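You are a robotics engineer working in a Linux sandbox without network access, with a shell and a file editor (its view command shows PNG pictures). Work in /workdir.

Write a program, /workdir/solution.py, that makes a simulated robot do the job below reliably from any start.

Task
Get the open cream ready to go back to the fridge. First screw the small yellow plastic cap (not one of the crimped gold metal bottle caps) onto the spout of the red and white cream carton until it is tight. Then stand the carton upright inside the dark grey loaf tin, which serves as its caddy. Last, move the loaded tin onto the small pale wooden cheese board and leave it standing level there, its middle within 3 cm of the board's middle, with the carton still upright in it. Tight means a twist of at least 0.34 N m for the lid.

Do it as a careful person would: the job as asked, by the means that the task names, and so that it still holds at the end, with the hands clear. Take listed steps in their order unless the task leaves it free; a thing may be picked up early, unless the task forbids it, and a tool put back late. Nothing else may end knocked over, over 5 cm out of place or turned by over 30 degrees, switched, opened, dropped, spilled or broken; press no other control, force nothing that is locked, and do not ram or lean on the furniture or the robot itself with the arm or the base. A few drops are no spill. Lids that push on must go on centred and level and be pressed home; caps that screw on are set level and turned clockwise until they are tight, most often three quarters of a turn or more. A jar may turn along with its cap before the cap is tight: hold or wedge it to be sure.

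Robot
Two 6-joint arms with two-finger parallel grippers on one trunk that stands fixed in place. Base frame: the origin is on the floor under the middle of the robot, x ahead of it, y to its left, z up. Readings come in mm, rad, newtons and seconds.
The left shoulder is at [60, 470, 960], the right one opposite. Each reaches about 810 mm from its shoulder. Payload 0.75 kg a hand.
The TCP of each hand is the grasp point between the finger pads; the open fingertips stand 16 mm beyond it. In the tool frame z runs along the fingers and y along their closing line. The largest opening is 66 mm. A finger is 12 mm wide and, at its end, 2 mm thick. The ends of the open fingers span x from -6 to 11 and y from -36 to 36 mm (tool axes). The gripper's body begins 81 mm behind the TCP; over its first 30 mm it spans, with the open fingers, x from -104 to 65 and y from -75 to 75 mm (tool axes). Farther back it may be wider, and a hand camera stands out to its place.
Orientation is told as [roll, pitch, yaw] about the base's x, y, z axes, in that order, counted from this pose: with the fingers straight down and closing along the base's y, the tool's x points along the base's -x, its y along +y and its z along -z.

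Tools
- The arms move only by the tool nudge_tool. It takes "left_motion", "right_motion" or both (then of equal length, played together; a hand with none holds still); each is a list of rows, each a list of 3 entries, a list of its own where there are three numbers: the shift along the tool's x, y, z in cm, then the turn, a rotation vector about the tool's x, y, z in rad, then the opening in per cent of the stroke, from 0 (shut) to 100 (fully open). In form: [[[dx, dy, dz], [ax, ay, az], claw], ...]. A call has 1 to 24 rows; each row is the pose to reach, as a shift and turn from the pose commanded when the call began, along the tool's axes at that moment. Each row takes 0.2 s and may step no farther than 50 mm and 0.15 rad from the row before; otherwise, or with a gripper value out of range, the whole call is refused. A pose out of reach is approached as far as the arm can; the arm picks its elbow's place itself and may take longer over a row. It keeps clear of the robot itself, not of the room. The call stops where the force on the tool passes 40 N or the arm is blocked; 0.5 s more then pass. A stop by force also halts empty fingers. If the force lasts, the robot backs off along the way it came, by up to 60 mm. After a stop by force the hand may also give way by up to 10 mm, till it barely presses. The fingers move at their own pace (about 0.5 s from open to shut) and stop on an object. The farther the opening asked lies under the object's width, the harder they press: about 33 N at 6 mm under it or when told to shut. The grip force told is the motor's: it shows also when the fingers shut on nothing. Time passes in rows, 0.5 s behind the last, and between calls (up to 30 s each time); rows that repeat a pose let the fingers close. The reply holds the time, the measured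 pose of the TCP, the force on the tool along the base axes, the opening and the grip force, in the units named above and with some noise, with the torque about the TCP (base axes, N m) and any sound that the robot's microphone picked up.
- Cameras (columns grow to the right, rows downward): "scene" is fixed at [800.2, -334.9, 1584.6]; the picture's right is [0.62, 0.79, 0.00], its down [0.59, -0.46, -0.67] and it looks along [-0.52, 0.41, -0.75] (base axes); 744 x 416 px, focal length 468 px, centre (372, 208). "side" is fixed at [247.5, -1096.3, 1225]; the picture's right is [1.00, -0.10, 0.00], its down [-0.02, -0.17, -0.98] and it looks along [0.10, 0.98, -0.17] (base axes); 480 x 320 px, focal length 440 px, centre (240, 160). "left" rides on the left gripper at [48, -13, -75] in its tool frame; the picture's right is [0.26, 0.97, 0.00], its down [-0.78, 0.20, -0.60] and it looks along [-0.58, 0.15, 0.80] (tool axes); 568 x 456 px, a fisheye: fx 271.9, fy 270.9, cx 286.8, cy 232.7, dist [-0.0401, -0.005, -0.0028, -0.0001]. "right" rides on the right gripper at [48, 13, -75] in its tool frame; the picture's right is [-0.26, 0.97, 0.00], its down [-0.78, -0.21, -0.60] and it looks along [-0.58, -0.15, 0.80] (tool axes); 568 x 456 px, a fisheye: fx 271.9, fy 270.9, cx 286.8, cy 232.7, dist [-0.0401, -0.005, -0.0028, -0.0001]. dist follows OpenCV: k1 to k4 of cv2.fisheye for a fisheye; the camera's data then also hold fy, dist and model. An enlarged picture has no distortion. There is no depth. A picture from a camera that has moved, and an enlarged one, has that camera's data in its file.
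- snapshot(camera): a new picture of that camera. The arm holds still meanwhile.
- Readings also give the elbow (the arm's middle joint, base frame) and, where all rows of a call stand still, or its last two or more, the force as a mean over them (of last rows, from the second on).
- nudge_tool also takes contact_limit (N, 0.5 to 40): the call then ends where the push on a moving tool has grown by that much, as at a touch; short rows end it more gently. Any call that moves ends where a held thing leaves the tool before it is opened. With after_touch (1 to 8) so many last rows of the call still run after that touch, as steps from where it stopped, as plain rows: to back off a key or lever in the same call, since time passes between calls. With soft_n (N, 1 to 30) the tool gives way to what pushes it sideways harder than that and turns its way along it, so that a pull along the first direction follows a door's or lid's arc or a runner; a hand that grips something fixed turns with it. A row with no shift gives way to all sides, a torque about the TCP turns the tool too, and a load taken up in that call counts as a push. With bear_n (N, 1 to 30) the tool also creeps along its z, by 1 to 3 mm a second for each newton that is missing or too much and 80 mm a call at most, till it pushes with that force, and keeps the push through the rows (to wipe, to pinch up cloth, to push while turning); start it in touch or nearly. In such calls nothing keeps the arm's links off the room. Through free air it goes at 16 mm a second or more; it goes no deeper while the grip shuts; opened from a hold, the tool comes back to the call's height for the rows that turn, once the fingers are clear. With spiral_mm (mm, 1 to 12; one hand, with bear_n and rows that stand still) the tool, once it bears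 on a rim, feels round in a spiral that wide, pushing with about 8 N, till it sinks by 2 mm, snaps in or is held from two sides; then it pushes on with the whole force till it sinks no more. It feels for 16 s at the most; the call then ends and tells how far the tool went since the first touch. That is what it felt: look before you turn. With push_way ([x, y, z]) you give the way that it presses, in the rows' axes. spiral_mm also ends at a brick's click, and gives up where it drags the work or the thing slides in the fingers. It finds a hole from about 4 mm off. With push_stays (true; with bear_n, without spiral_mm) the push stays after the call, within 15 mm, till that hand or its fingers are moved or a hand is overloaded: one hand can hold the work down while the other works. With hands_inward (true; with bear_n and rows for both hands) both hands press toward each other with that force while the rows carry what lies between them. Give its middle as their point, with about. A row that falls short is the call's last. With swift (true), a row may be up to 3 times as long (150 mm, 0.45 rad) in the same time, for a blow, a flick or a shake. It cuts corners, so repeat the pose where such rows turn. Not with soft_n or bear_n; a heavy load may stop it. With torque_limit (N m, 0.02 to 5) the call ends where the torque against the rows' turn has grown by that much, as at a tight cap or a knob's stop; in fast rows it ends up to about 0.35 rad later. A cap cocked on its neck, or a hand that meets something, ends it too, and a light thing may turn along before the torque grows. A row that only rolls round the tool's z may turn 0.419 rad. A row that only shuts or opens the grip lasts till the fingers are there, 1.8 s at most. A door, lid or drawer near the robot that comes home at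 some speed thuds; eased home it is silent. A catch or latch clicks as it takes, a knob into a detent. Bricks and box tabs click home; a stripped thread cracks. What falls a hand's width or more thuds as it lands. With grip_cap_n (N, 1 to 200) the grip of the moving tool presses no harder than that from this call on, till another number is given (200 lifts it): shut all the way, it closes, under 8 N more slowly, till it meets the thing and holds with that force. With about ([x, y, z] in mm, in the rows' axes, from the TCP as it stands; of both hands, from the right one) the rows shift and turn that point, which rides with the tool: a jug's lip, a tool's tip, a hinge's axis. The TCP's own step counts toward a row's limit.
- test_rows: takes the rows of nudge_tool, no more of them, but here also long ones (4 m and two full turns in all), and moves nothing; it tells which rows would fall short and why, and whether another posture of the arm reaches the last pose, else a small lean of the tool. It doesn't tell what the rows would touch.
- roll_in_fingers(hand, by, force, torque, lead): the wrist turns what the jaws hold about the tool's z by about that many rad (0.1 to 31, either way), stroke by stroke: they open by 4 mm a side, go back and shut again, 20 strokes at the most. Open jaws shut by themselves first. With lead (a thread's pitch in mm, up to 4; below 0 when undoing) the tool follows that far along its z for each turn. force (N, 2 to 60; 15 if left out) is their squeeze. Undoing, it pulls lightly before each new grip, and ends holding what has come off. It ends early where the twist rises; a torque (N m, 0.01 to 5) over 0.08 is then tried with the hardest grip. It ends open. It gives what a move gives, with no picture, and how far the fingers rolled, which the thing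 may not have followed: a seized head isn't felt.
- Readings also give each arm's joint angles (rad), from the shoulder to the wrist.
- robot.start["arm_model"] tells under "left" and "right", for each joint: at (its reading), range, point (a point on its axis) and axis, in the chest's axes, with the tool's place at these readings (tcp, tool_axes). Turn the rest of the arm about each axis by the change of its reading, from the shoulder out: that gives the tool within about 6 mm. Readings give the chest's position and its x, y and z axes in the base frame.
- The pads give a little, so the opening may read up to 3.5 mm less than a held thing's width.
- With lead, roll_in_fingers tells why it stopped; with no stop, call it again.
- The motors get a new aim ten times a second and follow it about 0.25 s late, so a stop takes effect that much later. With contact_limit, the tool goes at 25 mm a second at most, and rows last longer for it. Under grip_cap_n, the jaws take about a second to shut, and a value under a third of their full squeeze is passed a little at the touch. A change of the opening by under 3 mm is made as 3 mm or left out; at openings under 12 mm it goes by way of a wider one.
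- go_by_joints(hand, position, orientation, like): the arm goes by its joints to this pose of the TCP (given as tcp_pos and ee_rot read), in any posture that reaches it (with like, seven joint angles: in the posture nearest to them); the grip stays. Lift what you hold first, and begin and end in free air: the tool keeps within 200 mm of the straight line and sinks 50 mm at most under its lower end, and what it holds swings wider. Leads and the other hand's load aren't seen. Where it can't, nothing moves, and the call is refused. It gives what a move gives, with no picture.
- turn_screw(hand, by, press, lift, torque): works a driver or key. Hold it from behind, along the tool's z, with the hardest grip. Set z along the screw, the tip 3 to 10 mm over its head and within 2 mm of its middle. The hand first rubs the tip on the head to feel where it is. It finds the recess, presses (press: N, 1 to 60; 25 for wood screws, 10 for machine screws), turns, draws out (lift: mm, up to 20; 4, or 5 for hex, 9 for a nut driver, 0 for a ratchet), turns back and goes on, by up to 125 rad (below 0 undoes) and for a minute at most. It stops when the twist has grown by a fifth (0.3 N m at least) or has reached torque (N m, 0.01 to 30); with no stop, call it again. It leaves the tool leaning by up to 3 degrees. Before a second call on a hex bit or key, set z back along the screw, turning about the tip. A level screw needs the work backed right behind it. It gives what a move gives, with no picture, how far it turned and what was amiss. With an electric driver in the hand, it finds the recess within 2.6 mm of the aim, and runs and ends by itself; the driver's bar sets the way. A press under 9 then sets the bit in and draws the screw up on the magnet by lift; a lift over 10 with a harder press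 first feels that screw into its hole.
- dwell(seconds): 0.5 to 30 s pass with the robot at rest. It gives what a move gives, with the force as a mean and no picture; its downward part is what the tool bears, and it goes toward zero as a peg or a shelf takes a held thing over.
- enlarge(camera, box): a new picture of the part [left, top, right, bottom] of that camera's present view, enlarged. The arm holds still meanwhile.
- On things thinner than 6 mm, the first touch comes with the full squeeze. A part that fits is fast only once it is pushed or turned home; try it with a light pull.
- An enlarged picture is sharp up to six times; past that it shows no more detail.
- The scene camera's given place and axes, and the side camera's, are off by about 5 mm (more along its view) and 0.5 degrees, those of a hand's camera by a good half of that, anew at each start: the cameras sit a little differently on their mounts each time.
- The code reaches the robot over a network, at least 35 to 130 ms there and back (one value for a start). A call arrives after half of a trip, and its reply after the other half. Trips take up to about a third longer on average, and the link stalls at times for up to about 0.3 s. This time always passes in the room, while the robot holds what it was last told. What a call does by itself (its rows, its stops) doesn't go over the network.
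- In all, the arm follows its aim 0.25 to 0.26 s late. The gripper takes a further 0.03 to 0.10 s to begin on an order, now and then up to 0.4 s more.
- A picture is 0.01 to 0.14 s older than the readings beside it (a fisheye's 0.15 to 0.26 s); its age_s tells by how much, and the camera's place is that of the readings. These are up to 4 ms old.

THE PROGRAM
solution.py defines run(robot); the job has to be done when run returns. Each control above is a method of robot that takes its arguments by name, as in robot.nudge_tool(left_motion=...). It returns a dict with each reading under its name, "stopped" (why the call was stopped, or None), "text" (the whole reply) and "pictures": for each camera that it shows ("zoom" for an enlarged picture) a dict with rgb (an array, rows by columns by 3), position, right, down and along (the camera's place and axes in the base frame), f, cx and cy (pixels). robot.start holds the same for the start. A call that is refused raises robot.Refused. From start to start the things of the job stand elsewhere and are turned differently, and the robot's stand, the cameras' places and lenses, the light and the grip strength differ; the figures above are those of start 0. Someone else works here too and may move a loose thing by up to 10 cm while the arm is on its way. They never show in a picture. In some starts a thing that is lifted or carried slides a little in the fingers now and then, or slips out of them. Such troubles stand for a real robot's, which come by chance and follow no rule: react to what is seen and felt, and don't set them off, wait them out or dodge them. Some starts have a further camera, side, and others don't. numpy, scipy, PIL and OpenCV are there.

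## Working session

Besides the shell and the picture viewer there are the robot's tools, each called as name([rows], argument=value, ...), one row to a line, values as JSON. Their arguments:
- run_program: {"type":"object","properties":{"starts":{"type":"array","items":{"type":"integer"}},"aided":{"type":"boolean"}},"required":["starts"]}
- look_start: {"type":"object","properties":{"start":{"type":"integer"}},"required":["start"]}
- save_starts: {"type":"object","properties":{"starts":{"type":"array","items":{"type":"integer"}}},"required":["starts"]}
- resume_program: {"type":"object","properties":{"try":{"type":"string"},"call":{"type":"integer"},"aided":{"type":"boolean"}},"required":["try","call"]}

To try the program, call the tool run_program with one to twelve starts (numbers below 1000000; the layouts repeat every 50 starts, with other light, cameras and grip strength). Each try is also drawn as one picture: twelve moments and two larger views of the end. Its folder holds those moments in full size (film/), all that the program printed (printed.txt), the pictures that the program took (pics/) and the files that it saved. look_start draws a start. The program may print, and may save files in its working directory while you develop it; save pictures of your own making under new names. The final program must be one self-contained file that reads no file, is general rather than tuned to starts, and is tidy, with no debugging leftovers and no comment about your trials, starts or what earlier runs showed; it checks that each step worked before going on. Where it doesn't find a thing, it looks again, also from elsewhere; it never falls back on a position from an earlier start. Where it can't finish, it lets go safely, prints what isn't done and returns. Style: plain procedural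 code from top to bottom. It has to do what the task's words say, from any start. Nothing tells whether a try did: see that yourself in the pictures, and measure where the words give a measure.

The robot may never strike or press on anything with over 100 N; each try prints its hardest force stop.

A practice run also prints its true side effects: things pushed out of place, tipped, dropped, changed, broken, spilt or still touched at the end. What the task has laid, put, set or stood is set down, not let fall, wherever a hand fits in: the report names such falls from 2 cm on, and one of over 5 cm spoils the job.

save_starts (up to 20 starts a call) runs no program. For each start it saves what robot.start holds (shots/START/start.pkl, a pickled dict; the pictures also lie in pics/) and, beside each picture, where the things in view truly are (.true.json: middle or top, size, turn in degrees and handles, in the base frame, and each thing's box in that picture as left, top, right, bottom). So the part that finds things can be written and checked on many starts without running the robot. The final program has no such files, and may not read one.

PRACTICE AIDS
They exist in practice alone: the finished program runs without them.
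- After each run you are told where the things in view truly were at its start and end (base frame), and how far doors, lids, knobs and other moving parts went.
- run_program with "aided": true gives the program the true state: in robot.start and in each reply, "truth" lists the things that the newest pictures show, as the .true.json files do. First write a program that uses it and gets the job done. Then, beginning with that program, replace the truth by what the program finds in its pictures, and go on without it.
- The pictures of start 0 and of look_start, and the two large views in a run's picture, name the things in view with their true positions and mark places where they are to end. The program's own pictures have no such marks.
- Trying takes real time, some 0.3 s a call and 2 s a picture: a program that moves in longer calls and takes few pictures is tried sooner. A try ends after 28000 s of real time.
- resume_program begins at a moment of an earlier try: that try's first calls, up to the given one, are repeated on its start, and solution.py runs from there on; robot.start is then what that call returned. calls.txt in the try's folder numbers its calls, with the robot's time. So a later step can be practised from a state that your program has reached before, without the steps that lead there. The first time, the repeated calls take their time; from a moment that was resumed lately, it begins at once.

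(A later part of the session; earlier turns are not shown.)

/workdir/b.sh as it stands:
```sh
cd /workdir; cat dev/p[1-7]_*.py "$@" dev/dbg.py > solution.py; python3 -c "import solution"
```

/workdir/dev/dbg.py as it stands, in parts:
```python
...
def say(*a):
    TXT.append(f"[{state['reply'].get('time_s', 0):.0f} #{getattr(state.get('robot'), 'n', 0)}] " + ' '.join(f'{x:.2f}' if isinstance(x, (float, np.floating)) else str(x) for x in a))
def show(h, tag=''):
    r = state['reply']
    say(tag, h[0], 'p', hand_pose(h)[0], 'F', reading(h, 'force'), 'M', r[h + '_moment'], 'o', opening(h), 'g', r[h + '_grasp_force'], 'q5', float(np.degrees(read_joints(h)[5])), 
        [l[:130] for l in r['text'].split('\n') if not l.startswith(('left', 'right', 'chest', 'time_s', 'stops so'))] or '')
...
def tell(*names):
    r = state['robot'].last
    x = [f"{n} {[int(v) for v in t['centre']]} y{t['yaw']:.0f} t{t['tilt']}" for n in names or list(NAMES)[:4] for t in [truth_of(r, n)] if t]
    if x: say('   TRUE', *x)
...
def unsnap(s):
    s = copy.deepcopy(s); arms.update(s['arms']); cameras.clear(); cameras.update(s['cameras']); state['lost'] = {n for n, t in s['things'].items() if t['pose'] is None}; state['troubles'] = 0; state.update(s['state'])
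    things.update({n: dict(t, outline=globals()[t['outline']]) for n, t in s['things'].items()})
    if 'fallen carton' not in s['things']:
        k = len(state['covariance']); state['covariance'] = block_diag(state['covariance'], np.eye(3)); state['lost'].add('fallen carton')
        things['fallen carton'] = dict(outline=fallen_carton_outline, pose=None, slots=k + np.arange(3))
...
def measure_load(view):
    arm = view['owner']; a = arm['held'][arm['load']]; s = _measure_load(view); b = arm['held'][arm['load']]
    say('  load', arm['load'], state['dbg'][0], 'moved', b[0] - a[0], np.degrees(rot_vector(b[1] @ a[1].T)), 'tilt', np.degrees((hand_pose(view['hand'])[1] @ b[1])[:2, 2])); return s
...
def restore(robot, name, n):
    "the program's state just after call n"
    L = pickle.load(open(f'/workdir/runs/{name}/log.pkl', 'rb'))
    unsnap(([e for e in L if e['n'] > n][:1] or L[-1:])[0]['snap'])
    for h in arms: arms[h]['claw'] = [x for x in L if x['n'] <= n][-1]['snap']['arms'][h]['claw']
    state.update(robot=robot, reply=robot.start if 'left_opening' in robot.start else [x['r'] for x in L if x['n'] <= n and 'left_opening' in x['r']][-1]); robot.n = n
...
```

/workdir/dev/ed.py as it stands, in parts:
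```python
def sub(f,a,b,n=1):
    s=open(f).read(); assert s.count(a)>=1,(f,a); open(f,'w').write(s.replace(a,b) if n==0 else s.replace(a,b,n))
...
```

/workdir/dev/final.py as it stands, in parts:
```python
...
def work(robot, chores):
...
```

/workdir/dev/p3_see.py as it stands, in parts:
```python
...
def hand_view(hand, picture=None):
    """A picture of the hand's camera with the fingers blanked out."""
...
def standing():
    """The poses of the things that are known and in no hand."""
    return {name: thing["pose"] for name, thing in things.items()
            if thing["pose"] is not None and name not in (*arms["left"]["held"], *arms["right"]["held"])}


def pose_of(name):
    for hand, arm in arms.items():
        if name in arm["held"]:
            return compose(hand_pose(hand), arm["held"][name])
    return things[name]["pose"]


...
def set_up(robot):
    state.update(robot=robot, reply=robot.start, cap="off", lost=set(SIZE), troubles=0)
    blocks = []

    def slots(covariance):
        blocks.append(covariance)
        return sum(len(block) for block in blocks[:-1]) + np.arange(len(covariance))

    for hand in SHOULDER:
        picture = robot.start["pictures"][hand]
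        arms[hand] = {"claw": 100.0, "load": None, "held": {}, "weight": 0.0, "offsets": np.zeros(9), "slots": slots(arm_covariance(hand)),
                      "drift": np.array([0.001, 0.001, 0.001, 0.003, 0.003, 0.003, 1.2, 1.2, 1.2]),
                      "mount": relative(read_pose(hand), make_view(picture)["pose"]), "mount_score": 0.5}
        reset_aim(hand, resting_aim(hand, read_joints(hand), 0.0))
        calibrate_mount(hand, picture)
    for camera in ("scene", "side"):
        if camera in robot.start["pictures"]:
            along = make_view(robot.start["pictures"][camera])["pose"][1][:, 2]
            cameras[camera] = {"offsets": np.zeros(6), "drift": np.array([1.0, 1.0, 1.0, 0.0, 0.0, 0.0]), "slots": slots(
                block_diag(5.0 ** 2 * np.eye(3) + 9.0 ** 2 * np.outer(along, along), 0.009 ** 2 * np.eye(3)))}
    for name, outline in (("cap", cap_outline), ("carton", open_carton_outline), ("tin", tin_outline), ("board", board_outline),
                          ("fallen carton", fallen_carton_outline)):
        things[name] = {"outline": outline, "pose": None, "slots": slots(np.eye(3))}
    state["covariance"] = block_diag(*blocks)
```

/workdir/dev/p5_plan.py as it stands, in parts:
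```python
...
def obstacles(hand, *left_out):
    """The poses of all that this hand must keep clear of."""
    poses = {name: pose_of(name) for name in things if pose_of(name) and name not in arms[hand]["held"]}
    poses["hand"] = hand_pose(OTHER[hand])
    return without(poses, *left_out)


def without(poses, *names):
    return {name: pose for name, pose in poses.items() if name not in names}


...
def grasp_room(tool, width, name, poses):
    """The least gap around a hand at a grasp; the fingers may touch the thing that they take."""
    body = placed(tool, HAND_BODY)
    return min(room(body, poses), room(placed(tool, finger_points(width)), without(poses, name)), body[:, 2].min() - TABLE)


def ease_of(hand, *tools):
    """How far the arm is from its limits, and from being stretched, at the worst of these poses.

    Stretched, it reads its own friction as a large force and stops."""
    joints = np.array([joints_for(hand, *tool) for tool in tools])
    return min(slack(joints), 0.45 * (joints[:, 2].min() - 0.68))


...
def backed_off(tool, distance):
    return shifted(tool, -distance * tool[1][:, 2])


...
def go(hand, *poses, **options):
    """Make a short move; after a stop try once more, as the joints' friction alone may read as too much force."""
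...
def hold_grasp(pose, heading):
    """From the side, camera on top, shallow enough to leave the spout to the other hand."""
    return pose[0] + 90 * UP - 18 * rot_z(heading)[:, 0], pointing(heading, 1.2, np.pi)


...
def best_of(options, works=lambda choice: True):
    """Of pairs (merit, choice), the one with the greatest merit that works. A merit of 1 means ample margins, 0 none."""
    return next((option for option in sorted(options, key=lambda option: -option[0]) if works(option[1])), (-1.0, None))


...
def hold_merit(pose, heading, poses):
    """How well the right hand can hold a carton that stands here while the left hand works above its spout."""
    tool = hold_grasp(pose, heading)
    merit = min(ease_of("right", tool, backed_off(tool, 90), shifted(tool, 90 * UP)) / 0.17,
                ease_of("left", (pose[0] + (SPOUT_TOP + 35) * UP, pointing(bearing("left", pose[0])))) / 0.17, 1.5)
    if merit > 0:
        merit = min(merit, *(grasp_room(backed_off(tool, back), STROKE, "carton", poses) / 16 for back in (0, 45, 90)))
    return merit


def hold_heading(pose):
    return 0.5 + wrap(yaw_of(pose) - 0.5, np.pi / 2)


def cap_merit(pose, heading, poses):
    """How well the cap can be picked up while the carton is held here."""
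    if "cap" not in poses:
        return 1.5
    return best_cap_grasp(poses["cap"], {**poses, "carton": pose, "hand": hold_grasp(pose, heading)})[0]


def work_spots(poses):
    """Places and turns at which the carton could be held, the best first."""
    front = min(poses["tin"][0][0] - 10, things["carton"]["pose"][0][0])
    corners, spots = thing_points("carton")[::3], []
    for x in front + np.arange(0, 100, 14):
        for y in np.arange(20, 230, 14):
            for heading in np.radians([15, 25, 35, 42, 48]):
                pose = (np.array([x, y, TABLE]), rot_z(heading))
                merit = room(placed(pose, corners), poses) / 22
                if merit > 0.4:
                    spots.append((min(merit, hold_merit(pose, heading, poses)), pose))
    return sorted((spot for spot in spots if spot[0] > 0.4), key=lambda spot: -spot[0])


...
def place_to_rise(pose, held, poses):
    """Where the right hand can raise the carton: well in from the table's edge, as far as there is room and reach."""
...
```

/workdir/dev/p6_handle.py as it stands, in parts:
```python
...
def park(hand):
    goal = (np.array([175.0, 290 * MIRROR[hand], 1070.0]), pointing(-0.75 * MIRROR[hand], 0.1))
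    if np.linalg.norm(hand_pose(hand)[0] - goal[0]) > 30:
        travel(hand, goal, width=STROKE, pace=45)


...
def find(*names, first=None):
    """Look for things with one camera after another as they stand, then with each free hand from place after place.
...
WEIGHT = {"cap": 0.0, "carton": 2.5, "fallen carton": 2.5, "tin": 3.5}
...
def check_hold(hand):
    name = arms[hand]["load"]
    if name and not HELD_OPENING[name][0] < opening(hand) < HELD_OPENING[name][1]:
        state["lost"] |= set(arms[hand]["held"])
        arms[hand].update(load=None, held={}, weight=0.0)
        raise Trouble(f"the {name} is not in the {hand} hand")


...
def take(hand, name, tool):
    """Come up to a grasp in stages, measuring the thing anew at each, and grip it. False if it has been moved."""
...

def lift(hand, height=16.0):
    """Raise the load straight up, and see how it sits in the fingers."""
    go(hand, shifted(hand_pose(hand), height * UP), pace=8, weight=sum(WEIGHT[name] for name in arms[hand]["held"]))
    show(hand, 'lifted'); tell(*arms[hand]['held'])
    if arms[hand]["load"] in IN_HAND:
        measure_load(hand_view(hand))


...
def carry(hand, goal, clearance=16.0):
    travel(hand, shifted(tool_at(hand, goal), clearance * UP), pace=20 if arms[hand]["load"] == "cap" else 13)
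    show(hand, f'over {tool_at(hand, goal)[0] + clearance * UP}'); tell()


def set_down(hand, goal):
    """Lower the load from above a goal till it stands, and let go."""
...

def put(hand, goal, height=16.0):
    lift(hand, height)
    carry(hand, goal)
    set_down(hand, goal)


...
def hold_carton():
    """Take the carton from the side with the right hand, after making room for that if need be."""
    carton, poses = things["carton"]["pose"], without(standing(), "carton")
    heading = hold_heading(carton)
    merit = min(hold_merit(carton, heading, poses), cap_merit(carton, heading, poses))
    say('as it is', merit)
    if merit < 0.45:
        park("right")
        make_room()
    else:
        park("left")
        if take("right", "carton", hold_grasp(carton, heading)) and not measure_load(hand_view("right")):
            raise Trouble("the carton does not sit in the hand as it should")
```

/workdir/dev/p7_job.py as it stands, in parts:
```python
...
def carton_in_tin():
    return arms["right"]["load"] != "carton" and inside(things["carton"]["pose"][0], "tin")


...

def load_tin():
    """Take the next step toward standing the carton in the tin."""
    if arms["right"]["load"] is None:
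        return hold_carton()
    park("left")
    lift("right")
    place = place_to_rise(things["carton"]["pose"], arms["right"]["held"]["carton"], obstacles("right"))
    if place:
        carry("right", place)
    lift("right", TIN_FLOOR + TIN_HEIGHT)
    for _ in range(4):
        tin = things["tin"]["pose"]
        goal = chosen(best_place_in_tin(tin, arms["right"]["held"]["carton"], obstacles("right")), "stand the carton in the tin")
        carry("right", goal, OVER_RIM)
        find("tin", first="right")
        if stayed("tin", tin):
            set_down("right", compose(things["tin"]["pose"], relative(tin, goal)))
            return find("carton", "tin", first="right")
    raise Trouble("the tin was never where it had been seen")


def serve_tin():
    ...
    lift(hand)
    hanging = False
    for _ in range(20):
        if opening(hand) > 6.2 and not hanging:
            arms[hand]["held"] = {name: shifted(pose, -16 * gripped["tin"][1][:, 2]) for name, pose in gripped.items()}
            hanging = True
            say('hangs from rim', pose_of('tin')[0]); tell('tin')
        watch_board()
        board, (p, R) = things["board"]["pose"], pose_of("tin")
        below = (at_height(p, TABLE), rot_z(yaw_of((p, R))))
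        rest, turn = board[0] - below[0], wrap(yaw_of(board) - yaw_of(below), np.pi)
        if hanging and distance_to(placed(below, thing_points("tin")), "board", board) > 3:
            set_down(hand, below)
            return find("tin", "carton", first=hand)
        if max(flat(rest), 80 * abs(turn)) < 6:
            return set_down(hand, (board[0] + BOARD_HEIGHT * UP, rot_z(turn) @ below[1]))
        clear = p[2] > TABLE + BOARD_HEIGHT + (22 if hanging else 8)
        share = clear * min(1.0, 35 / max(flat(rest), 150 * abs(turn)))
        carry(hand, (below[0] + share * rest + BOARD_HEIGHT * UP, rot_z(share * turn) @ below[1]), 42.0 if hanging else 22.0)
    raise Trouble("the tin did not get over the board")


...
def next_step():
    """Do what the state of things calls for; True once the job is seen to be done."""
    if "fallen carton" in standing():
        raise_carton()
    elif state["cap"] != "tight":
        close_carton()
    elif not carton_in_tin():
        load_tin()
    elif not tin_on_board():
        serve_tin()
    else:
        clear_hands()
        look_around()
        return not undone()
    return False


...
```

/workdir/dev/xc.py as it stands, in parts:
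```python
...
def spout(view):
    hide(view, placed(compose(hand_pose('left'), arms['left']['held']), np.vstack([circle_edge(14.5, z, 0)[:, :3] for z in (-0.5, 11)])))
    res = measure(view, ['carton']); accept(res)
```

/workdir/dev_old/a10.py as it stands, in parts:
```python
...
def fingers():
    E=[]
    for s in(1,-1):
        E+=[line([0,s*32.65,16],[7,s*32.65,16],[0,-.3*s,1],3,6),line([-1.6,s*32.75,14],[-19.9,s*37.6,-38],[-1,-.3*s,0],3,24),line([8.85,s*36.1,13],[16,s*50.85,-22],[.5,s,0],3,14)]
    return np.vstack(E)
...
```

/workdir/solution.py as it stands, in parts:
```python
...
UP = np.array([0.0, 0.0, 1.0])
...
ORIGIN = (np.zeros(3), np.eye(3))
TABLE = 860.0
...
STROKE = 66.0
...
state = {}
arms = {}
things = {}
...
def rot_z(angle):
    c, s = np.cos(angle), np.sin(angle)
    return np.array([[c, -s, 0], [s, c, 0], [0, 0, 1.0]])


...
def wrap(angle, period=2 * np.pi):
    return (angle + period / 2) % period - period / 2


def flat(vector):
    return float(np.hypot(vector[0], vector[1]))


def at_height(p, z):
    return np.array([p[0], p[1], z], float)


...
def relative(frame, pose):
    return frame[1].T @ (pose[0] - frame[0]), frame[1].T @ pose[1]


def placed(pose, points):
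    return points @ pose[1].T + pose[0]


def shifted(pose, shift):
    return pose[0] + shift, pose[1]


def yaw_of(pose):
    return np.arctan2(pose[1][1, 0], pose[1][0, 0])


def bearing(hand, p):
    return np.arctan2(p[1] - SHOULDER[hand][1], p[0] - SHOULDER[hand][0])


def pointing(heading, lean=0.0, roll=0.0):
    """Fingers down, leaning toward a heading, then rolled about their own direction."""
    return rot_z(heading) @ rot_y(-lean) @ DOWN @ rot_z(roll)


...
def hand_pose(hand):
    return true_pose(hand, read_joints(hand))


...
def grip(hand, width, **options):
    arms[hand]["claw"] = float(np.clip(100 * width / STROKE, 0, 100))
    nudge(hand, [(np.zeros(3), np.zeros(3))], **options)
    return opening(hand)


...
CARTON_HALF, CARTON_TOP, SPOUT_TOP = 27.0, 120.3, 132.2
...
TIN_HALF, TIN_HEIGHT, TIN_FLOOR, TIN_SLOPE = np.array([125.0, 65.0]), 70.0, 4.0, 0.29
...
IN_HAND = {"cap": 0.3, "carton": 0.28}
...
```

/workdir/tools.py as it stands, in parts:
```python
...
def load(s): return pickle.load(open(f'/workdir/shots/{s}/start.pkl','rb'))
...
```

run_program(starts=[310,112,306,317,200,9,218,314,202,253,205,307], aided=true)

```text
start 310: the program ran to its end; ended at 270 s after 152 calls; force stops 0; side effects: none; picture: runs/042_start310/film.png
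truly, at the start (base frame, mm): light cream carton middle [362.0, 175.0, 926.0], turned -85.0 degrees; loaf tin top [369.0, 3.0, 864.0], turned 90.0 degrees; loaf tin middle [369.0, 3.0, 895.0], turned 90.0 degrees; cheese board middle [525.0, -70.0, 872.0], turned 90.0 degrees; lid middle [420.0, 190.0, 865.0], turned 90.0 degrees; butter dish middle [650.0, 50.0, 872.0], turned 90.0 degrees
truly, at the end (base frame, mm): light cream carton middle [513.0, -12.0, 955.0], turned -90.0 degrees; loaf tin top [525.0, -68.0, 889.0], turned 90.0 degrees; loaf tin middle [525.0, -68.0, 920.0], turned 90.0 degrees; cheese board middle [525.0, -70.0, 872.0], turned 90.0 degrees; lid middle [513.0, -12.0, 1020.0], turned -175.0 degrees
done

start 112: the program ran to its end; ended at 193 s after 117 calls; force stops 0; side effects: none; picture: runs/042_start112/film.png
truly, at the start (base frame, mm): light cream carton middle [393.0, 64.0, 926.0], turned -143.0 degrees; loaf tin top [347.0, -123.0, 864.0], turned 90.0 degrees; loaf tin middle [347.0, -123.0, 895.0], turned 90.0 degrees; cheese board middle [525.0, -10.0, 872.0], turned 90.0 degrees; lid middle [420.0, 250.0, 865.0], turned 90.0 degrees; butter dish middle [650.0, 110.0, 872.0], turned 90.0 degrees
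truly, at the end (base frame, mm): light cream carton middle [512.0, 49.0, 955.0], turned -169.0 degrees; loaf tin top [531.0, -8.0, 889.0], turned 93.0 degrees; loaf tin middle [531.0, -8.0, 920.0], turned 93.0 degrees; cheese board middle [525.0, -10.0, 872.0], turned 90.0 degrees; lid middle [512.0, 49.0, 1020.0], turned -39.0 degrees
done

start 306: the program ran to its end; ended at 316 s after 177 calls; force stops 0; side effects: none; picture: runs/042_start306/film.png
truly, at the start (base frame, mm): light cream carton middle [421.0, 172.0, 926.0], turned 167.0 degrees; loaf tin top [432.0, -30.0, 864.0], turned 90.0 degrees; loaf tin middle [432.0, -30.0, 895.0], turned 90.0 degrees; cheese board middle [575.0, -26.0, 872.0], turned 90.0 degrees; lid middle [470.0, 234.0, 865.0], turned 90.0 degrees
truly, at the end (base frame, mm): light cream carton middle [570.0, 36.0, 955.0], turned 69.0 degrees; loaf tin top [582.0, -22.0, 889.0], turned 93.0 degrees; loaf tin middle [582.0, -22.0, 920.0], turned 93.0 degrees; cheese board middle [575.0, -26.0, 872.0], turned 90.0 degrees
done

start 317: the program ran to its end; ended at 220 s after 123 calls; force stops 0; side effects: none; picture: runs/042_start317/film.png
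truly, at the start (base frame, mm): light cream carton middle [496.0, 109.0, 926.0], turned 137.0 degrees; loaf tin top [354.0, -233.0, 864.0], turned 90.0 degrees; loaf tin middle [354.0, -233.0, 895.0], turned 90.0 degrees; cheese board middle [525.0, -62.0, 872.0], turned 90.0 degrees; kitchen scale tare button middle [615.0, 756.0, 879.0], slid to -0.0 (shut 0.0, open 2.0); kitchen scale middle [670.0, 670.0, 869.0], turned 180.0 degrees; endive leaf middle [665.0, -202.0, 865.0], turned -166.0 degrees; endive leaf middle [670.0, -80.0, 865.0], turned 148.0 degrees; lid middle [420.0, 198.0, 865.0], turned 90.0 degrees; endive leaf middle [700.0, -147.0, 865.0], turned 170.0 degrees
truly, at the end (base frame, mm): light cream carton middle [513.0, -2.0, 955.0], turned 92.0 degrees; loaf tin top [526.0, -60.0, 889.0], turned 91.0 degrees; loaf tin middle [526.0, -60.0, 920.0], turned 91.0 degrees; cheese board middle [525.0, -62.0, 872.0], turned 90.0 degrees; lid middle [513.0, -2.0, 1020.0], turned -83.0 degrees
truly, parts that move: kitchen scale tare button slides from 0 (shut) to 2 (open) mm: -0 at the start, -0 to -0 on the way, -0 at the end
done

start 200: the program ran to its end; ended at 206 s after 118 calls; force stops 0; side effects: none; picture: runs/042_start200/film.png
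truly, at the start (base frame, mm): light cream carton middle [491.0, 131.0, 926.0], turned 67.0 degrees; loaf tin top [359.0, -64.0, 864.0], turned 90.0 degrees; loaf tin middle [359.0, -64.0, 895.0], turned 90.0 degrees; cheese board middle [525.0, -41.0, 872.0], turned 90.0 degrees; lid middle [420.0, 219.0, 865.0], turned 90.0 degrees; butter dish middle [650.0, 79.0, 872.0], turned 90.0 degrees
truly, at the end (base frame, mm): light cream carton middle [519.0, 16.0, 955.0], turned 1.0 degrees; loaf tin top [526.0, -40.0, 889.0], turned 92.0 degrees; loaf tin middle [526.0, -40.0, 920.0], turned 92.0 degrees; cheese board middle [525.0, -41.0, 872.0], turned 90.0 degrees; lid middle [519.0, 16.0, 1020.0], turned -85.0 degrees
done

start 9: the program ran to its end; ended at 308 s after 186 calls; force stops 0; side effects: none; picture: runs/042_start9/film.png
truly, at the start (base frame, mm): light cream carton middle [532.0, 307.0, 926.0], turned 124.0 degrees; loaf tin top [376.0, 116.0, 864.0], turned 90.0 degrees; loaf tin middle [376.0, 116.0, 895.0], turned 90.0 degrees; cheese board middle [525.0, 38.0, 872.0], turned 90.0 degrees; lid middle [420.0, 298.0, 865.0], turned 90.0 degrees; endive leaf middle [665.0, -102.0, 865.0], turned -166.0 degrees; endive leaf middle [670.0, 20.0, 865.0], turned 148.0 degrees
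truly, at the end (base frame, mm): light cream carton middle [546.0, 98.0, 955.0], turned 93.0 degrees; loaf tin top [531.0, 41.0, 889.0], turned 93.0 degrees; loaf tin middle [531.0, 41.0, 920.0], turned 93.0 degrees; cheese board middle [525.0, 38.0, 872.0], turned 90.0 degrees; lid middle [546.0, 98.0, 1020.0], turned -61.0 degrees
done

start 218: the program ran to its end; ended at 211 s after 120 calls; force stops 0; side effects: none; picture: runs/042_start218/film.png
truly, at the start (base frame, mm): light cream carton middle [503.0, 216.0, 926.0], turned -124.0 degrees; loaf tin top [359.0, -208.0, 864.0], turned 90.0 degrees; loaf tin middle [359.0, -208.0, 895.0], turned 90.0 degrees; cheese board middle [525.0, -91.0, 872.0], turned 90.0 degrees; lid middle [420.0, 169.0, 865.0], turned 90.0 degrees; butter dish middle [650.0, 29.0, 872.0], turned 90.0 degrees
truly, at the end (base frame, mm): light cream carton middle [518.0, -32.0, 955.0], turned 180.0 degrees; loaf tin top [528.0, -90.0, 889.0], turned 90.0 degrees; loaf tin middle [528.0, -90.0, 920.0], turned 90.0 degrees; cheese board middle [525.0, -91.0, 872.0], turned 90.0 degrees; lid middle [518.0, -32.0, 1020.0], turned -80.0 degrees
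done

start 314: the program ran to its end; ended at 195 s after 114 calls; force stops 0; side effects: cream carton was dropped, not set down; light cream carton was let fall 9 cm into its place; picture: runs/042_start314/film.png
truly, at the start (base frame, mm): light cream carton middle [335.0, 43.0, 926.0], turned 80.0 degrees; loaf tin top [355.0, -142.0, 864.0], turned 90.0 degrees; loaf tin middle [355.0, -142.0, 895.0], turned 90.0 degrees; cheese board middle [525.0, -66.0, 872.0], turned 90.0 degrees; lid middle [420.0, 194.0, 865.0], turned 90.0 degrees; butter dish middle [650.0, 54.0, 872.0], turned 90.0 degrees
truly, at the end (base frame, mm): light cream carton middle [521.0, 9.0, 955.0], turned 91.0 degrees; loaf tin top [524.0, -64.0, 889.0], turned 91.0 degrees; loaf tin middle [524.0, -64.0, 920.0], turned 91.0 degrees; cheese board middle [525.0, -66.0, 872.0], turned 90.0 degrees
trouble: the carton is not in the right hand
done

start 202: the program ran to its end; ended at 207 s after 128 calls; force stops 0; side effects: none; picture: runs/042_start202/film.png
truly, at the start (base frame, mm): light cream carton middle [411.0, 125.0, 926.0], turned 130.0 degrees; loaf tin top [373.0, -174.0, 864.0], turned 90.0 degrees; loaf tin middle [373.0, -174.0, 895.0], turned 90.0 degrees; cheese board middle [525.0, -53.0, 872.0], turned 90.0 degrees; lid middle [420.0, 207.0, 865.0], turned 90.0 degrees; butter dish middle [650.0, 67.0, 872.0], turned 90.0 degrees
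truly, at the end (base frame, mm): light cream carton middle [519.0, 4.0, 955.0], turned 91.0 degrees; loaf tin top [525.0, -51.0, 889.0], turned 91.0 degrees; loaf tin middle [525.0, -51.0, 920.0], turned 91.0 degrees; cheese board middle [525.0, -53.0, 872.0], turned 90.0 degrees; lid middle [519.0, 4.0, 1020.0], turned -87.0 degrees
done

start 253: the program ran to its end; ended at 193 s after 115 calls; force stops 0; side effects: none; picture: runs/042_start253/film.png
truly, at the start (base frame, mm): light cream carton middle [502.0, 252.0, 926.0], turned 45.0 degrees; loaf tin top [374.0, -36.0, 864.0], turned 90.0 degrees; loaf tin middle [374.0, -36.0, 895.0], turned 90.0 degrees; cheese board middle [525.0, 7.0, 872.0], turned 90.0 degrees; lid middle [420.0, 267.0, 865.0], turned 90.0 degrees; endive leaf middle [670.0, -11.0, 865.0], turned 148.0 degrees
truly, at the end (base frame, mm): light cream carton middle [518.0, 58.0, 955.0], turned 7.0 degrees; loaf tin top [523.0, 3.0, 889.0], turned 90.0 degrees; loaf tin middle [523.0, 3.0, 920.0], turned 90.0 degrees; cheese board middle [525.0, 7.0, 872.0], turned 90.0 degrees; lid middle [518.0, 58.0, 1020.0], turned -10.0 degrees
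done

start 205: the program ran to its end; ended at 339 s after 187 calls; force stops 0; side effects: none; picture: runs/042_start205/film.png
truly, at the start (base frame, mm): light cream carton middle [354.0, 127.0, 926.0], turned 84.0 degrees; loaf tin top [403.0, -257.0, 864.0], turned 90.0 degrees; loaf tin middle [403.0, -257.0, 895.0], turned 90.0 degrees; cheese board middle [554.0, -90.0, 872.0], turned 90.0 degrees; lid middle [449.0, 170.0, 865.0], turned 90.0 degrees
truly, at the end (base frame, mm): light cream carton middle [545.0, -27.0, 955.0], turned 93.0 degrees; loaf tin top [554.0, -85.0, 889.0], turned 92.0 degrees; loaf tin middle [554.0, -85.0, 920.0], turned 92.0 degrees; cheese board middle [554.0, -90.0, 872.0], turned 90.0 degrees
trouble: the carton is not in the right hand
done

start 307: the program ran to its end; ended at 201 s after 116 calls; force stops 0; side effects: none; picture: runs/042_start307/film.png
truly, at the start (base frame, mm): light cream carton middle [335.0, 162.0, 926.0], turned -165.0 degrees; loaf tin top [364.0, -156.0, 864.0], turned 90.0 degrees; loaf tin middle [364.0, -156.0, 895.0], turned 90.0 degrees; cheese board middle [525.0, -108.0, 872.0], turned 90.0 degrees; lid middle [420.0, 152.0, 865.0], turned 90.0 degrees
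truly, at the end (base frame, mm): light cream carton middle [515.0, -46.0, 955.0], turned -179.0 degrees; loaf tin top [530.0, -106.0, 889.0], turned 91.0 degrees; loaf tin middle [530.0, -106.0, 920.0], turned 91.0 degrees; cheese board middle [525.0, -108.0, 872.0], turned 90.0 degrees; lid middle [515.0, -46.0, 1020.0], turned -151.0 degrees
done
```

```bash
cd /workdir; cat /tmp/reg_unknown.txt; grep -n -B32 -A8 TROUBLE runs/042_start314/trace.txt | cut -c1-260; sed -n '60,100p' runs/042_start314/calls.txt | cut -c1-150
```

```text
multiprocessing.pool.RemoteTraceback: 
"""
Traceback (most recent call last):
  File "/workdir/dev/t38.py", line 20, in one
    ok=S.see(v,[name],[n for n in S.things if n!=name]); err=S.flat(S.things[name]['pose'][0][:2]-ref) if ok else None
                                                                    ~~~~~~~~~~~~~~~~~~~~~~^^^
TypeError: 'NoneType' object is not subscriptable
"""

The above exception was the direct cause of the following exception:

Traceback (most recent call last):
  File "/workdir/dev/t38.py", line 23, in <module>
    R=sum(pmap(one,[e for e in SET if not(e['run']=='030_start12' and e['n']>151) and not(e['run']=='036_start112' or e['run']=='036_start111' and e['n']>86) and (mode!='track' or e['cam']=='scene')][::step]),[])
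          ~~~~^^^^^^^^^^^^^^^^^^^^^^^^^^^^^^^^^^^^^^^^^^^^^^^^^^^^^^^^^^^^^^^^^^^^^^^^^^^^^^^^^^^^^^^^^^^^^^^^^^^^^^^^^^^^^^^^^^^^^^^^^^^^^^^^^^^^^^^^^^^^^^^^^^^^^^^^^^^^^^^^^^^^^^^^^^^^^^^^^^^^^^^^^^^^^^^^^^
  File "/workdir/dev/ds.py", line 14, in pmap
    with mp.Pool(2) as p: return p.map(f,items,4)
                                 ~~~~~^^^^^^^^^^^
TypeError: 'NoneType' object is not subscriptable
89-[88 #49] sunk l p [ 330.8  112.9 1008.5] F [-3.1  5.1  1.8] M [-0.12, -0.07, 0.02] o 26.00 g 32.80 q5 -163.61 
90-[88 #49]    TRUE cap [328, 111, 995] y-153 t0 carton [328, 112, 927] y124 t1
91-[92 #52]   load carton 0.45 moved [ 0.3 -0.3  0.5] [0.5 0.3 0.1] tilt [-0.  -1.4]
92-[92 #52] cap from spout 0.42 -4.72 along -0.10 tilt -0.92 q 0.74 axis [-0.7  0.7]
93-[92 #52]    TRUE cap [328, 111, 994] y161 t1 carton [328, 112, 927] y124 t1
94-[94 #53]    turn -102.07 0.08 [ 331.8  112.8 1006.7] [319.  103.7 947. ]
95-[95 #54]    turn -85.65 0.04 [ 332.   112.6 1006.6] [319.  103.7 947. ]
96-[97 #55]    turn -70.30 0.09 [ 332.1  112.2 1006.3] [319.  103.7 947. ]
97-[98 #56]    turn -54.08 0.04 [ 332.1  112.  1006.1] [319.  103.7 947. ]
98-[100 #57]    turn -37.86 0.08 [ 332.   111.8 1005.9] [318.9 103.8 947. ]
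99-[101 #58]    turn -21.88 0.06 [ 332.   111.3 1005.6] [318.9 103.8 947. ]
100-[102 #59]    turn -5.65 0.08 [ 331.9  111.1 1005.4] [318.9 103.8 947. ]
101-[104 #60]    turn 10.52 0.05 [ 331.7  110.9 1005.2] [319.  103.8 947. ]
102-[105 #61]    turn 26.20 0.07 [ 331.5  110.8 1005.1] [319.  103.8 947. ]
103-[106 #62]    turn 42.41 0.06 [ 331.5  110.9 1005. ] [319.1 103.7 947. ]
104-[108 #63]    turn 58.65 0.07 [ 331.4  110.9 1004.8] [319.3 103.7 947. ]
105-[109 #64]    turn 74.57 0.07 [ 331.3  111.  1004.6] [319.4 103.6 947. ]
106-[111 #65]    turn 89.54 0.41 [ 331.4  111.1 1004.5] [319.5 103.6 947.1]
107-[112 #66]    turn 95.29 0.52 [ 331.3  111.2 1004.3] [319.6 103.5 947.1]
108-[113 #67]    turn 97.79 0.61 [ 331.4  111.3 1004.3] [319.6 103.6 947.1]
109-[113 #68]   load carton 0.44 moved [ 0.1  0.2 -0. ] [ 0.  -0.1 -0.2] tilt [ 0.1 -1.7]
110-[113 #68] cap from spout 1.02 -7.20 along -0.14 tilt 0.34 q 0.76 axis [-0.7  0.7]
111-[113 #68]    TRUE cap [329, 111, 991] y-54 t1 carton [328, 112, 927] y124 t1
112-[122 #72] lifted r p [319.1 104.8 955.4] F [ 1.   2.4 -5.8] M [0.02, 0.29, 0.27] o 53.80 g 14.90 q5 -70.80 
113-[122 #72]    TRUE carton [328, 113, 935] y124 t1
114-[122 #73]   load carton 0.48 moved [-0.3 -0.1 -0.5] [-0.1 -0.2  0.1] tilt [-0.8 -0.4]
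115-[125 #74] over [380.8 101.2 963.6] r p [381.1 101.2 966.4] F [ -3.7 -12.2  -2.3] M [-0.01, -0.06, 0.08] o 54.00 g 14.00 q5 -77.71 
116-[125 #74]    TRUE cap [384, 105, 992] y-52 t3 carton [381, 105, 928] y125 t3 tin [355, -142, 895] y90 t0 board [525, -66, 872] y90 t0
117-[128 #75] lifted r p [ 381.8  101.1 1031.5] F [-1.6 -7.9 -7.6] M [0.06, 0.01, 0.3] o 54.00 g 14.70 q5 -98.17 
118-[128 #75]    TRUE carton [382, 105, 993] y125 t2
119-[128 #76]   load carton 0.54 moved [-20.8  -1.5   3.4] [-0.2  0.9  1. ] tilt [-0.4 -0.3]
120-[128 #77] STOPPED stopped in row 20 (right hand): the held thing left the tool; the commanded pose is now the measured one
121:[134 #77] TROUBLE the carton is not in the right hand
122-[134 #77]    TRUE cap [354, -69, 995] y-88 t0 carton [354, -69, 930] y90 t0 tin [355, -141, 895] y90 t0 board [525, -66, 872] y90 t0
123-[141 #80]   seen scene+ board [525.2 -67.1] 90 q0.80 e[ 0.2 -1.1] tin [ 355.6 -141.3] 90 q0.59 e[ 0.6 -0.3]
124-[141 #80]     candidate board [525.  -67.5] 0.91 0.79 against 0.80
125-[141 #80]     candidate board [525.  -52.5] 0.54 0.79 against 0.80
126-[141 #80]     candidate board [525.  -82.5] 0.53 0.79 against 0.80
127-[141 #80]     candidate board [525.  -97.5] 0.51 0.07 against 0.80
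128-[141 #80]     candidate board [527.5 -67.5] 0.92 0.79 against 0.80
129-[141 #80]     candidate board [485.  -67.5] 0.57 0.45 against 0.80
60 103.7 s nudge_tool
61 105.1 s nudge_tool
62 106.5 s nudge_tool
63 107.9 s nudge_tool
64 109.3 s nudge_tool
65 110.7 s nudge_tool
66 111.9 s nudge_tool
67 113.1 s nudge_tool
68 113.2 s snapshot
69 114.2 s nudge_tool
70 116.3 s nudge_tool
71 120.7 s nudge_tool
72 122.3 s nudge_tool
73 122.4 s snapshot
74 124.7 s nudge_tool
75 128.0 s nudge_tool
76 128.1 s snapshot
77 134.5 s nudge_tool
78 139.9 s nudge_tool
79 141.0 s nudge_tool
80 141.1 s enlarge
81 142.8 s snapshot
82 149.5 s nudge_tool
83 149.6 s snapshot
84 150.6 s snapshot
85 152.4 s nudge_tool
86 152.5 s snapshot
87 153.7 s snapshot
88 156.8 s nudge_tool
89 157.8 s nudge_tool
90 159.4 s nudge_tool
91 159.5 s enlarge
92 162.9 s nudge_tool
93 163.0 s enlarge
94 166.3 s nudge_tool
95 166.4 s enlarge
96 169.9 s nudge_tool
97 170.0 s enlarge
98 173.4 s nudge_tool
99 173.5 s enlarge
100 175.4 s nudge_tool
```

View /workdir/runs/042_start314/film.png

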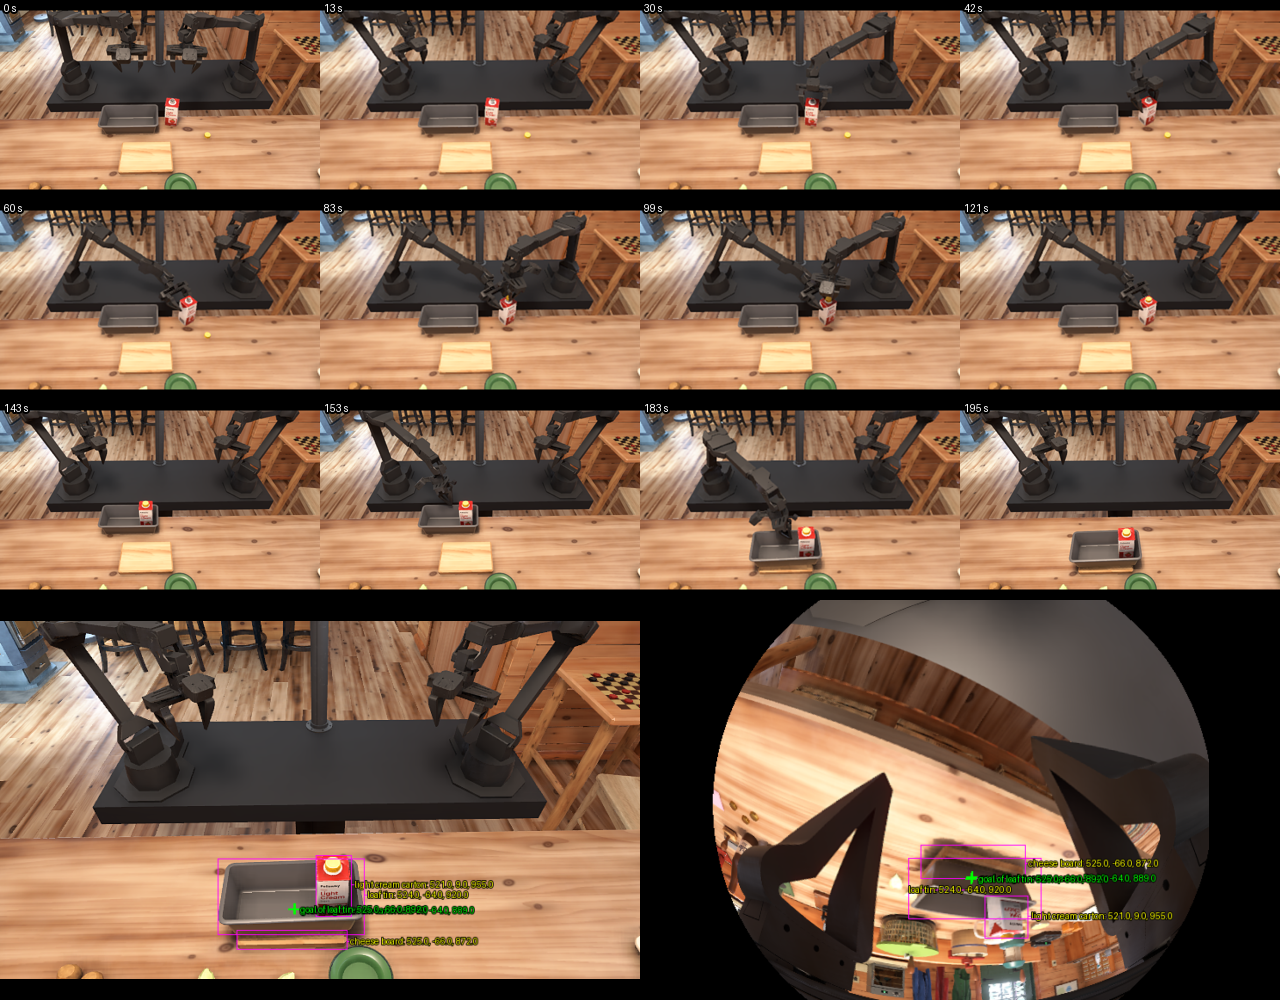

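```bash
cd /workdir; mkdir -p dev_old/c9; cp dev/p[1-7]_*.py dev_old/c9/; cd dev; python3 - <<'E'
from ed import *
sub('p5_plan.py','''    """How well the right hand can hold a carton that stands here while the left hand works above its spout."""
    tool = hold_grasp(pose, heading)
    merit = min(ease_of("right", tool, backed_off(tool, 90), shifted(tool, 90 * UP)) / 0.17,
                ease_of("left", (pose[0] + (SPOUT_TOP + 35) * UP, pointing(bearing("left", pose[0])))) / 0.17, 1.5)
    if merit > 0:
        merit = min(merit, *(grasp_room(backed_off(tool, back), STROKE, "carton", poses) / 16 for back in (0, 45, 90)))
    return merit


def hold_heading(pose):
    return 0.5 + wrap(yaw_of(pose) - 0.5, np.pi / 2)
''','''    """How well the right hand can hold a carton that stands here, with the left hand above it unless its cap is tight."""
    tool = hold_grasp(pose, heading)
    merit = min(ease_of("right", tool, backed_off(tool, 90), shifted(tool, 90 * UP)) / 0.17, 1.5)
    if state["cap"] != "tight":
        merit = min(merit, ease_of("left", (pose[0] + (SPOUT_TOP + 35) * UP, pointing(bearing("left", pose[0])))) / 0.17)
    if merit > 0:
        merit = min(merit, *(grasp_room(backed_off(tool, back), STROKE, "carton", poses) / 16 for back in (0, 45, 90)))
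    return merit
''')
sub('p5_plan.py','''def work_spots(poses):''','''def best_hold(pose, poses):
    """The right hand's grasp on the carton where it stands; for screwing it has to come from the robot's right."""
    headings = 0.5 + wrap(yaw_of(pose) - 0.5, np.pi / 2) + np.pi / 2 * np.arange(4 if state["cap"] == "tight" else 1)
    return best_of((min(hold_merit(pose, heading, poses), cap_merit(pose, heading, poses)), hold_grasp(pose, heading))
                   for heading in headings)


def work_spots(poses):''')
sub('p6_handle.py','''    carton, poses = things["carton"]["pose"], without(standing(), "carton")
    heading = hold_heading(carton)
    merit = min(hold_merit(carton, heading, poses), cap_merit(carton, heading, poses))
''','''    merit, tool = best_hold(things["carton"]["pose"], without(standing(), "carton"))
''')
sub('p6_handle.py','take("right", "carton", hold_grasp(carton, heading)) and','take("right", "carton", tool) and')
sub('p6_handle.py','''def lift(hand, height=16.0):
    """Raise the load straight up, and see how it sits in the fingers."""
    go(hand, shifted(hand_pose(hand), height * UP), pace=8, weight=sum(WEIGHT[name] for name in arms[hand]["held"]))
    show(hand, 'lifted'); tell(*arms[hand]['held'])
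    if arms[hand]["load"] in IN_HAND:
        measure_load(hand_view(hand))
''','''def watch_load(hand):
    """See how the cap or the carton now sits in the fingers."""
    if arms[hand]["load"] in IN_HAND:
        measure_load(hand_view(hand))


def lift(hand, height=16.0):
    go(hand, shifted(hand_pose(hand), height * UP), pace=8, weight=sum(WEIGHT[name] for name in arms[hand]["held"]))
    show(hand, 'lifted'); tell(*arms[hand]['held'])
    watch_load(hand)
''')
sub('p6_handle.py','''clearance * UP}'); tell()
''','''clearance * UP}'); tell()
    watch_load(hand)
''')
sub('p6_handle.py','''def put(hand, goal, height=16.0):''','''def on_table_below(name):
    pose = pose_of(name)
    return at_height(pose[0], TABLE), rot_z(yaw_of(pose))


def put(hand, goal, height=16.0):''')
sub('p7_job.py','''def load_tin():
    """Take the next step toward standing the carton in the tin."""
    if arms["right"]["load"] is None:
        return hold_carton()
    park("left")
    lift("right")
    place = place_to_rise(things["carton"]["pose"], arms["right"]["held"]["carton"], obstacles("right"))
    if place:
        carry("right", place)
    lift("right", TIN_FLOOR + TIN_HEIGHT)
    for _ in range(4):
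''','''def has_slid():
    """Tell whether the carton has slid so far down that the right hand holds it by its top end only."""
    return relative(arms["right"]["held"]["carton"], ORIGIN)[0][2] > CARTON_TOP - 20


def stand_anew():
    """Take a carton that has slipped into the tin, and stand it on the tin's floor clear of the walls."""
    tin = things["tin"]["pose"]
    merit, tool = best_hold(things["carton"]["pose"], without(standing(), "carton"))
    say('stand anew', merit)
    if merit > 0.2:
        if not take("right", "carton", tool):
            return
        p, R = things["carton"]["pose"]
        lift("right")
        set_down("right", (placed(tin, np.array([np.clip(relative(tin, (p, R))[0][0], -55, 55), 0.0, TIN_FLOOR])), R))
        find("carton", "tin", first="right")
    state["stood"] = True


def load_tin():
    """Take the next step toward standing the carton in the tin; if it slides in the fingers, set it down for a new grip."""
    if arms["right"]["load"] is None:
        return stand_anew() if carton_in_tin() else hold_carton()
    park("left")
    lift("right")
    place = place_to_rise(things["carton"]["pose"], arms["right"]["held"]["carton"], obstacles("right"))
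    if place and not has_slid():
        carry("right", place)
    if not has_slid():
        lift("right", TIN_FLOOR + TIN_HEIGHT)
    if has_slid():
        return set_down("right", on_table_below("carton"))
    for _ in range(4):
''')
sub('p7_job.py','''relative(tin, goal)))
            return find''','''relative(tin, goal)))
            state["stood"] = True
            return find''')
sub('p7_job.py','''        board, (p, R) = things["board"]["pose"], pose_of("tin")
        below = (at_height(p, TABLE), rot_z(yaw_of((p, R))))
''','''        board, below = things["board"]["pose"], on_table_below("tin")
''')
sub('p7_job.py','clear = p[2] > TABLE','clear = pose_of("tin")[0][2] > TABLE')
sub('p7_job.py','    elif not carton_in_tin():\n','    elif not (carton_in_tin() and state["stood"]):\n')
sub('p3_see.py','cap="off", lost','cap="off", stood=False, lost')
sub('dbg.py',"state['troubles'] = 0; state.update","state['troubles'] = 0; state['stood'] = False; state.update")
sub('t38.py',"""err=S.flat(S.things[name]['pose'][0][:2]-ref) if ok else None""","""err=(S.flat(S.things[name]['pose'][0][:2]-ref) if S.things[name]['pose'] else 999) if ok else None""")
E
cd ..; sh b.sh; grep -n hold_heading solution.py dev/*.py | head -5; grep -h "close on carton\|gripped r" runs/042_*/trace.txt | cut -c1-110 | head -30; cat dev/x12.py; cat dev/mock2.py
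```

```text
dev/t10.py:9:    poses=without(standing(),'carton'); c=things['carton']['pose']; h=hold_heading(c)
dev/x8.py:5:    take(r, 'carton', hold_grasp(C, hold_heading(C)), STROKE, (90, 42))
[28 #15] close on carton miss [-2.4  0.2 -1.8]
[56 #30] close on carton miss [ 2.8  0.6 -0.3]
[57 #31] gripped r p [321.4 111.1 947.7] F [ 0.3 -5.  -0.2] M [0.15, 0.1, 0.48] o 53.70 g 15.80 q5 -70.64 
[154 #90] gripped r p [ 293.1 -132.   906.4] F [ 3.7  1.9 -0.4] M [0.08, 0.49, 0.29] o 3.70 g 32.90 q5 56.11 
[30 #15] close on carton miss [-0.4 -1.6 -2.1]
[60 #30] close on carton miss [ 4.3  0.3 -1.6]
[62 #31] gripped r p [347.7 107.4 945.7] F [ -1.8 -10.6   0.2] M [-0.01, 0.0, 0.23] o 54.10 g 15.90 q5 -76.51 
[171 #95] gripped r p [ 326.4 -143.5  909.1] F [-2.2 -3.4  0.5] M [0.4, 0.14, -0.15] o 4.20 g 33.00 q5 121.31 
[29 #18] close on carton miss [ 0.7  1.1 -0.3]
[57 #33] close on carton miss [ 3.9 -1.1 -0. ]
[58 #34] gripped r p [351.3 115.4 947.5] F [ -1.  -10.5  -0.2] M [0.09, -0.07, 0.13] o 54.00 g 16.20 q5 -73.43
[172 #103] gripped r p [ 319.8 -179.   910.1] F [-1.  -0.8  0.3] M [0.24, 0.0, 0.05] o 4.10 g 33.30 q5 139.69 
[29 #15] close on carton miss [-0.4 -0.7 -1.2]
[60 #30] close on carton miss [ 5.1  0.5 -2.8]
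[62 #31] gripped r p [341.8 113.6 944.8] F [0.8 1.2 1.7] M [0.11, -0.05, 0.11] o 54.00 g 15.50 q5 -70.24 
[217 #119] close on carton miss [ 0.6 -1.4  1.2]
[246 #134] close on carton miss [ 1.8 -0.4 -0.7]
[247 #135] gripped r p [325.8 110.  948.4] F [ 0.7 -2.7  0.3] M [-0.01, 0.3, 0.23] o 54.00 g 16.50 q5 -68.31 
[297 #160] gripped r p [ 346.4 -257.4  910. ] F [0.6 1.  0.4] M [-0.15, -0.07, -0.13] o 4.20 g 32.90 q5 90.56 
[30 #15] close on carton miss [-0.4 -0.2 -2.7]
[62 #31] close on carton miss [ 3.1  0.4 -1.5]
[63 #32] gripped r p [337.5  88.6 946.7] F [ 1.5  1.2 -0.6] M [0.09, -0.06, 0.23] o 53.50 g 15.70 q5 -73.94 
[172 #95] gripped r p [ 305.1 -206.3  910.7] F [5.5 4.5 0.7] M [-0.36, 0.39, -0.1] o 4.20 g 32.70 q5 133.80 
[27 #15] close on carton miss [-0.5  0.8 -1.8]
[56 #30] close on carton miss [ 3.9 -0.  -1.5]
[58 #31] gripped r p [343.7 142.  945. ] F [-0.3 -1.1 -0.5] M [0.0, -0.04, 0.19] o 53.80 g 15.40 q5 -81.82 
[160 #92] gripped r p [319.  -63.6 911.4] F [0.8 2.9 0. ] M [-0.03, 0.29, -0.03] o 4.30 g 32.90 q5 142.85 
[102 #49] gripped r p [382.1 -35.2 908.5] F [5.3 5.9 2.1] M [-0.12, 0.31, -0.06] o 3.90 g 33.20 q5 143.60 
[128 #62] close on carton miss [-0.7 -0.4 -3.2]
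[157 #77] close on carton miss [ 0.5  1.3 -0.8]


def zoom_view(p, radius):
    view = dict(make_view(state["robot"].start_pictures["scene"]), owner=cameras["scene"])
    pixels = project(view, p + block((-radius, radius), (-radius, radius), (0, 60)))
    height, width = view["rgb"].shape[:2]
    box = np.clip([*pixels.min(0), *pixels.max(0)], 0, [width, height] * 2).astype(int).tolist()
    picture = state["robot"].enlarge(camera="scene", box=box)["pictures"]["zoom"]
    say(box, picture["rgb"].shape, {k: v for k, v in picture.items() if k != "rgb"})
    return room_view("scene", picture)


def run(robot):
    restore(robot, '034_start116', 104)
    robot.start_pictures = robot.snapshot(camera="scene")["pictures"]
    say({k: v for k, v in robot.start_pictures["scene"].items() if k != "rgb"})
    say('plain', measure(room_view("scene"), ["board"])["score"])
    for radius in (300, 200, 150):
        view = zoom_view(things["board"]["pose"][0], radius)
        say(radius, measure(view, ["board"])["score"])
        known = things["board"]["pose"]
        for shift in ([0, 60, 0], [40, -40, 0], [0, -90, 0]):
            things["board"]["pose"] = shifted(known, np.array(shift, float))
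            say('   moved', shift, measure(view, ["board"])["score"], search(view, "board"), things["board"]["pose"][0])
        things["board"]["pose"] = known
"dry run with a fallen carton"
from mock import *
patch(); bad=0; seeds=range(int(sys.argv[1]),int(sys.argv[2]))
for seed in seeds:
    P=layout(seed); del P['cap'],P['carton']; g=np.random.default_rng(seed+1000)
    while True:
        f=(np.array([P['tin'][0][0]+g.uniform(-20,90),g.uniform(P['tin'][0][1]+50,280),860.]),S.rot_z(g.uniform(0,6.3)))
        if S.room(S.placed(f,S.thing_points('fallen carton')),P)>3: break
    P['fallen carton']=f; t0=time.time(); start(P); S.state['cap']='tight'; S.state['lost']=set(); ok=finish(); bad+=not ok
    print(seed,*[f'{n} {P[n][0][:2]}' for n in P],'%.0f'%np.degrees(S.yaw_of(f)),' '.join(OUT),'%.0fs'%(time.time()-t0),flush=True)
print('bad',bad,'of',len(seeds))
```

```bash
cd /workdir/dev; python3 - <<'E'
import pickle,glob,numpy as np
for d in sorted(glob.glob('/workdir/runs/04[12]_*')):
    L=pickle.load(open(d+'/log.pkl','rb')); h=[]
    for e in L:
        a=e['snap']['arms'].get('right')
        if a and a['load']=='carton':
            p,R=a['held']['carton']; z=round(float((R.T@-p)[2]))
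            if not h or abs(h[-1]-z)>1: h.append(z)
    print(d[-12:],h)
E
cat > x13.py <<'E'


def run(robot):
    restore(robot, RUN, CALL)
    robot.start = dict(robot.start, pictures=robot.snapshot(camera="scene")["pictures"])
    try:
        check_hold("right")
        chores = []
    except Trouble:
        chores = [clear_hands, look_around]
    work(robot, chores)
E
printf '\nRUN, CALL = "042_start314", 77\n' > xa.py; cd ..; sh b.sh dev/x13.py dev/xa.py
```

```text
041_start111 [87]
041_start112 [89]
041_start115 [89]
041_start168 [86, 88]
041_start205 [86, 91]
041_start209 [87]
041_start252 [85]
041_start269 [85]
041_start306 [86, 88, 91]
041_start310 []
041_start318 [86]
041_start362 [87, 92]
042_start112 [87]
042_start200 [85]
042_start202 [86]
042_start205 [84, 88, 90]
042_start218 [87]
042_start253 [86, 84]
042_start306 [89]
042_start307 [86]
042_start310 [85, 87]
042_start314 [85, 88, 108]
042_start317 [88]
s/042_start9 [84, 86, 89]
```

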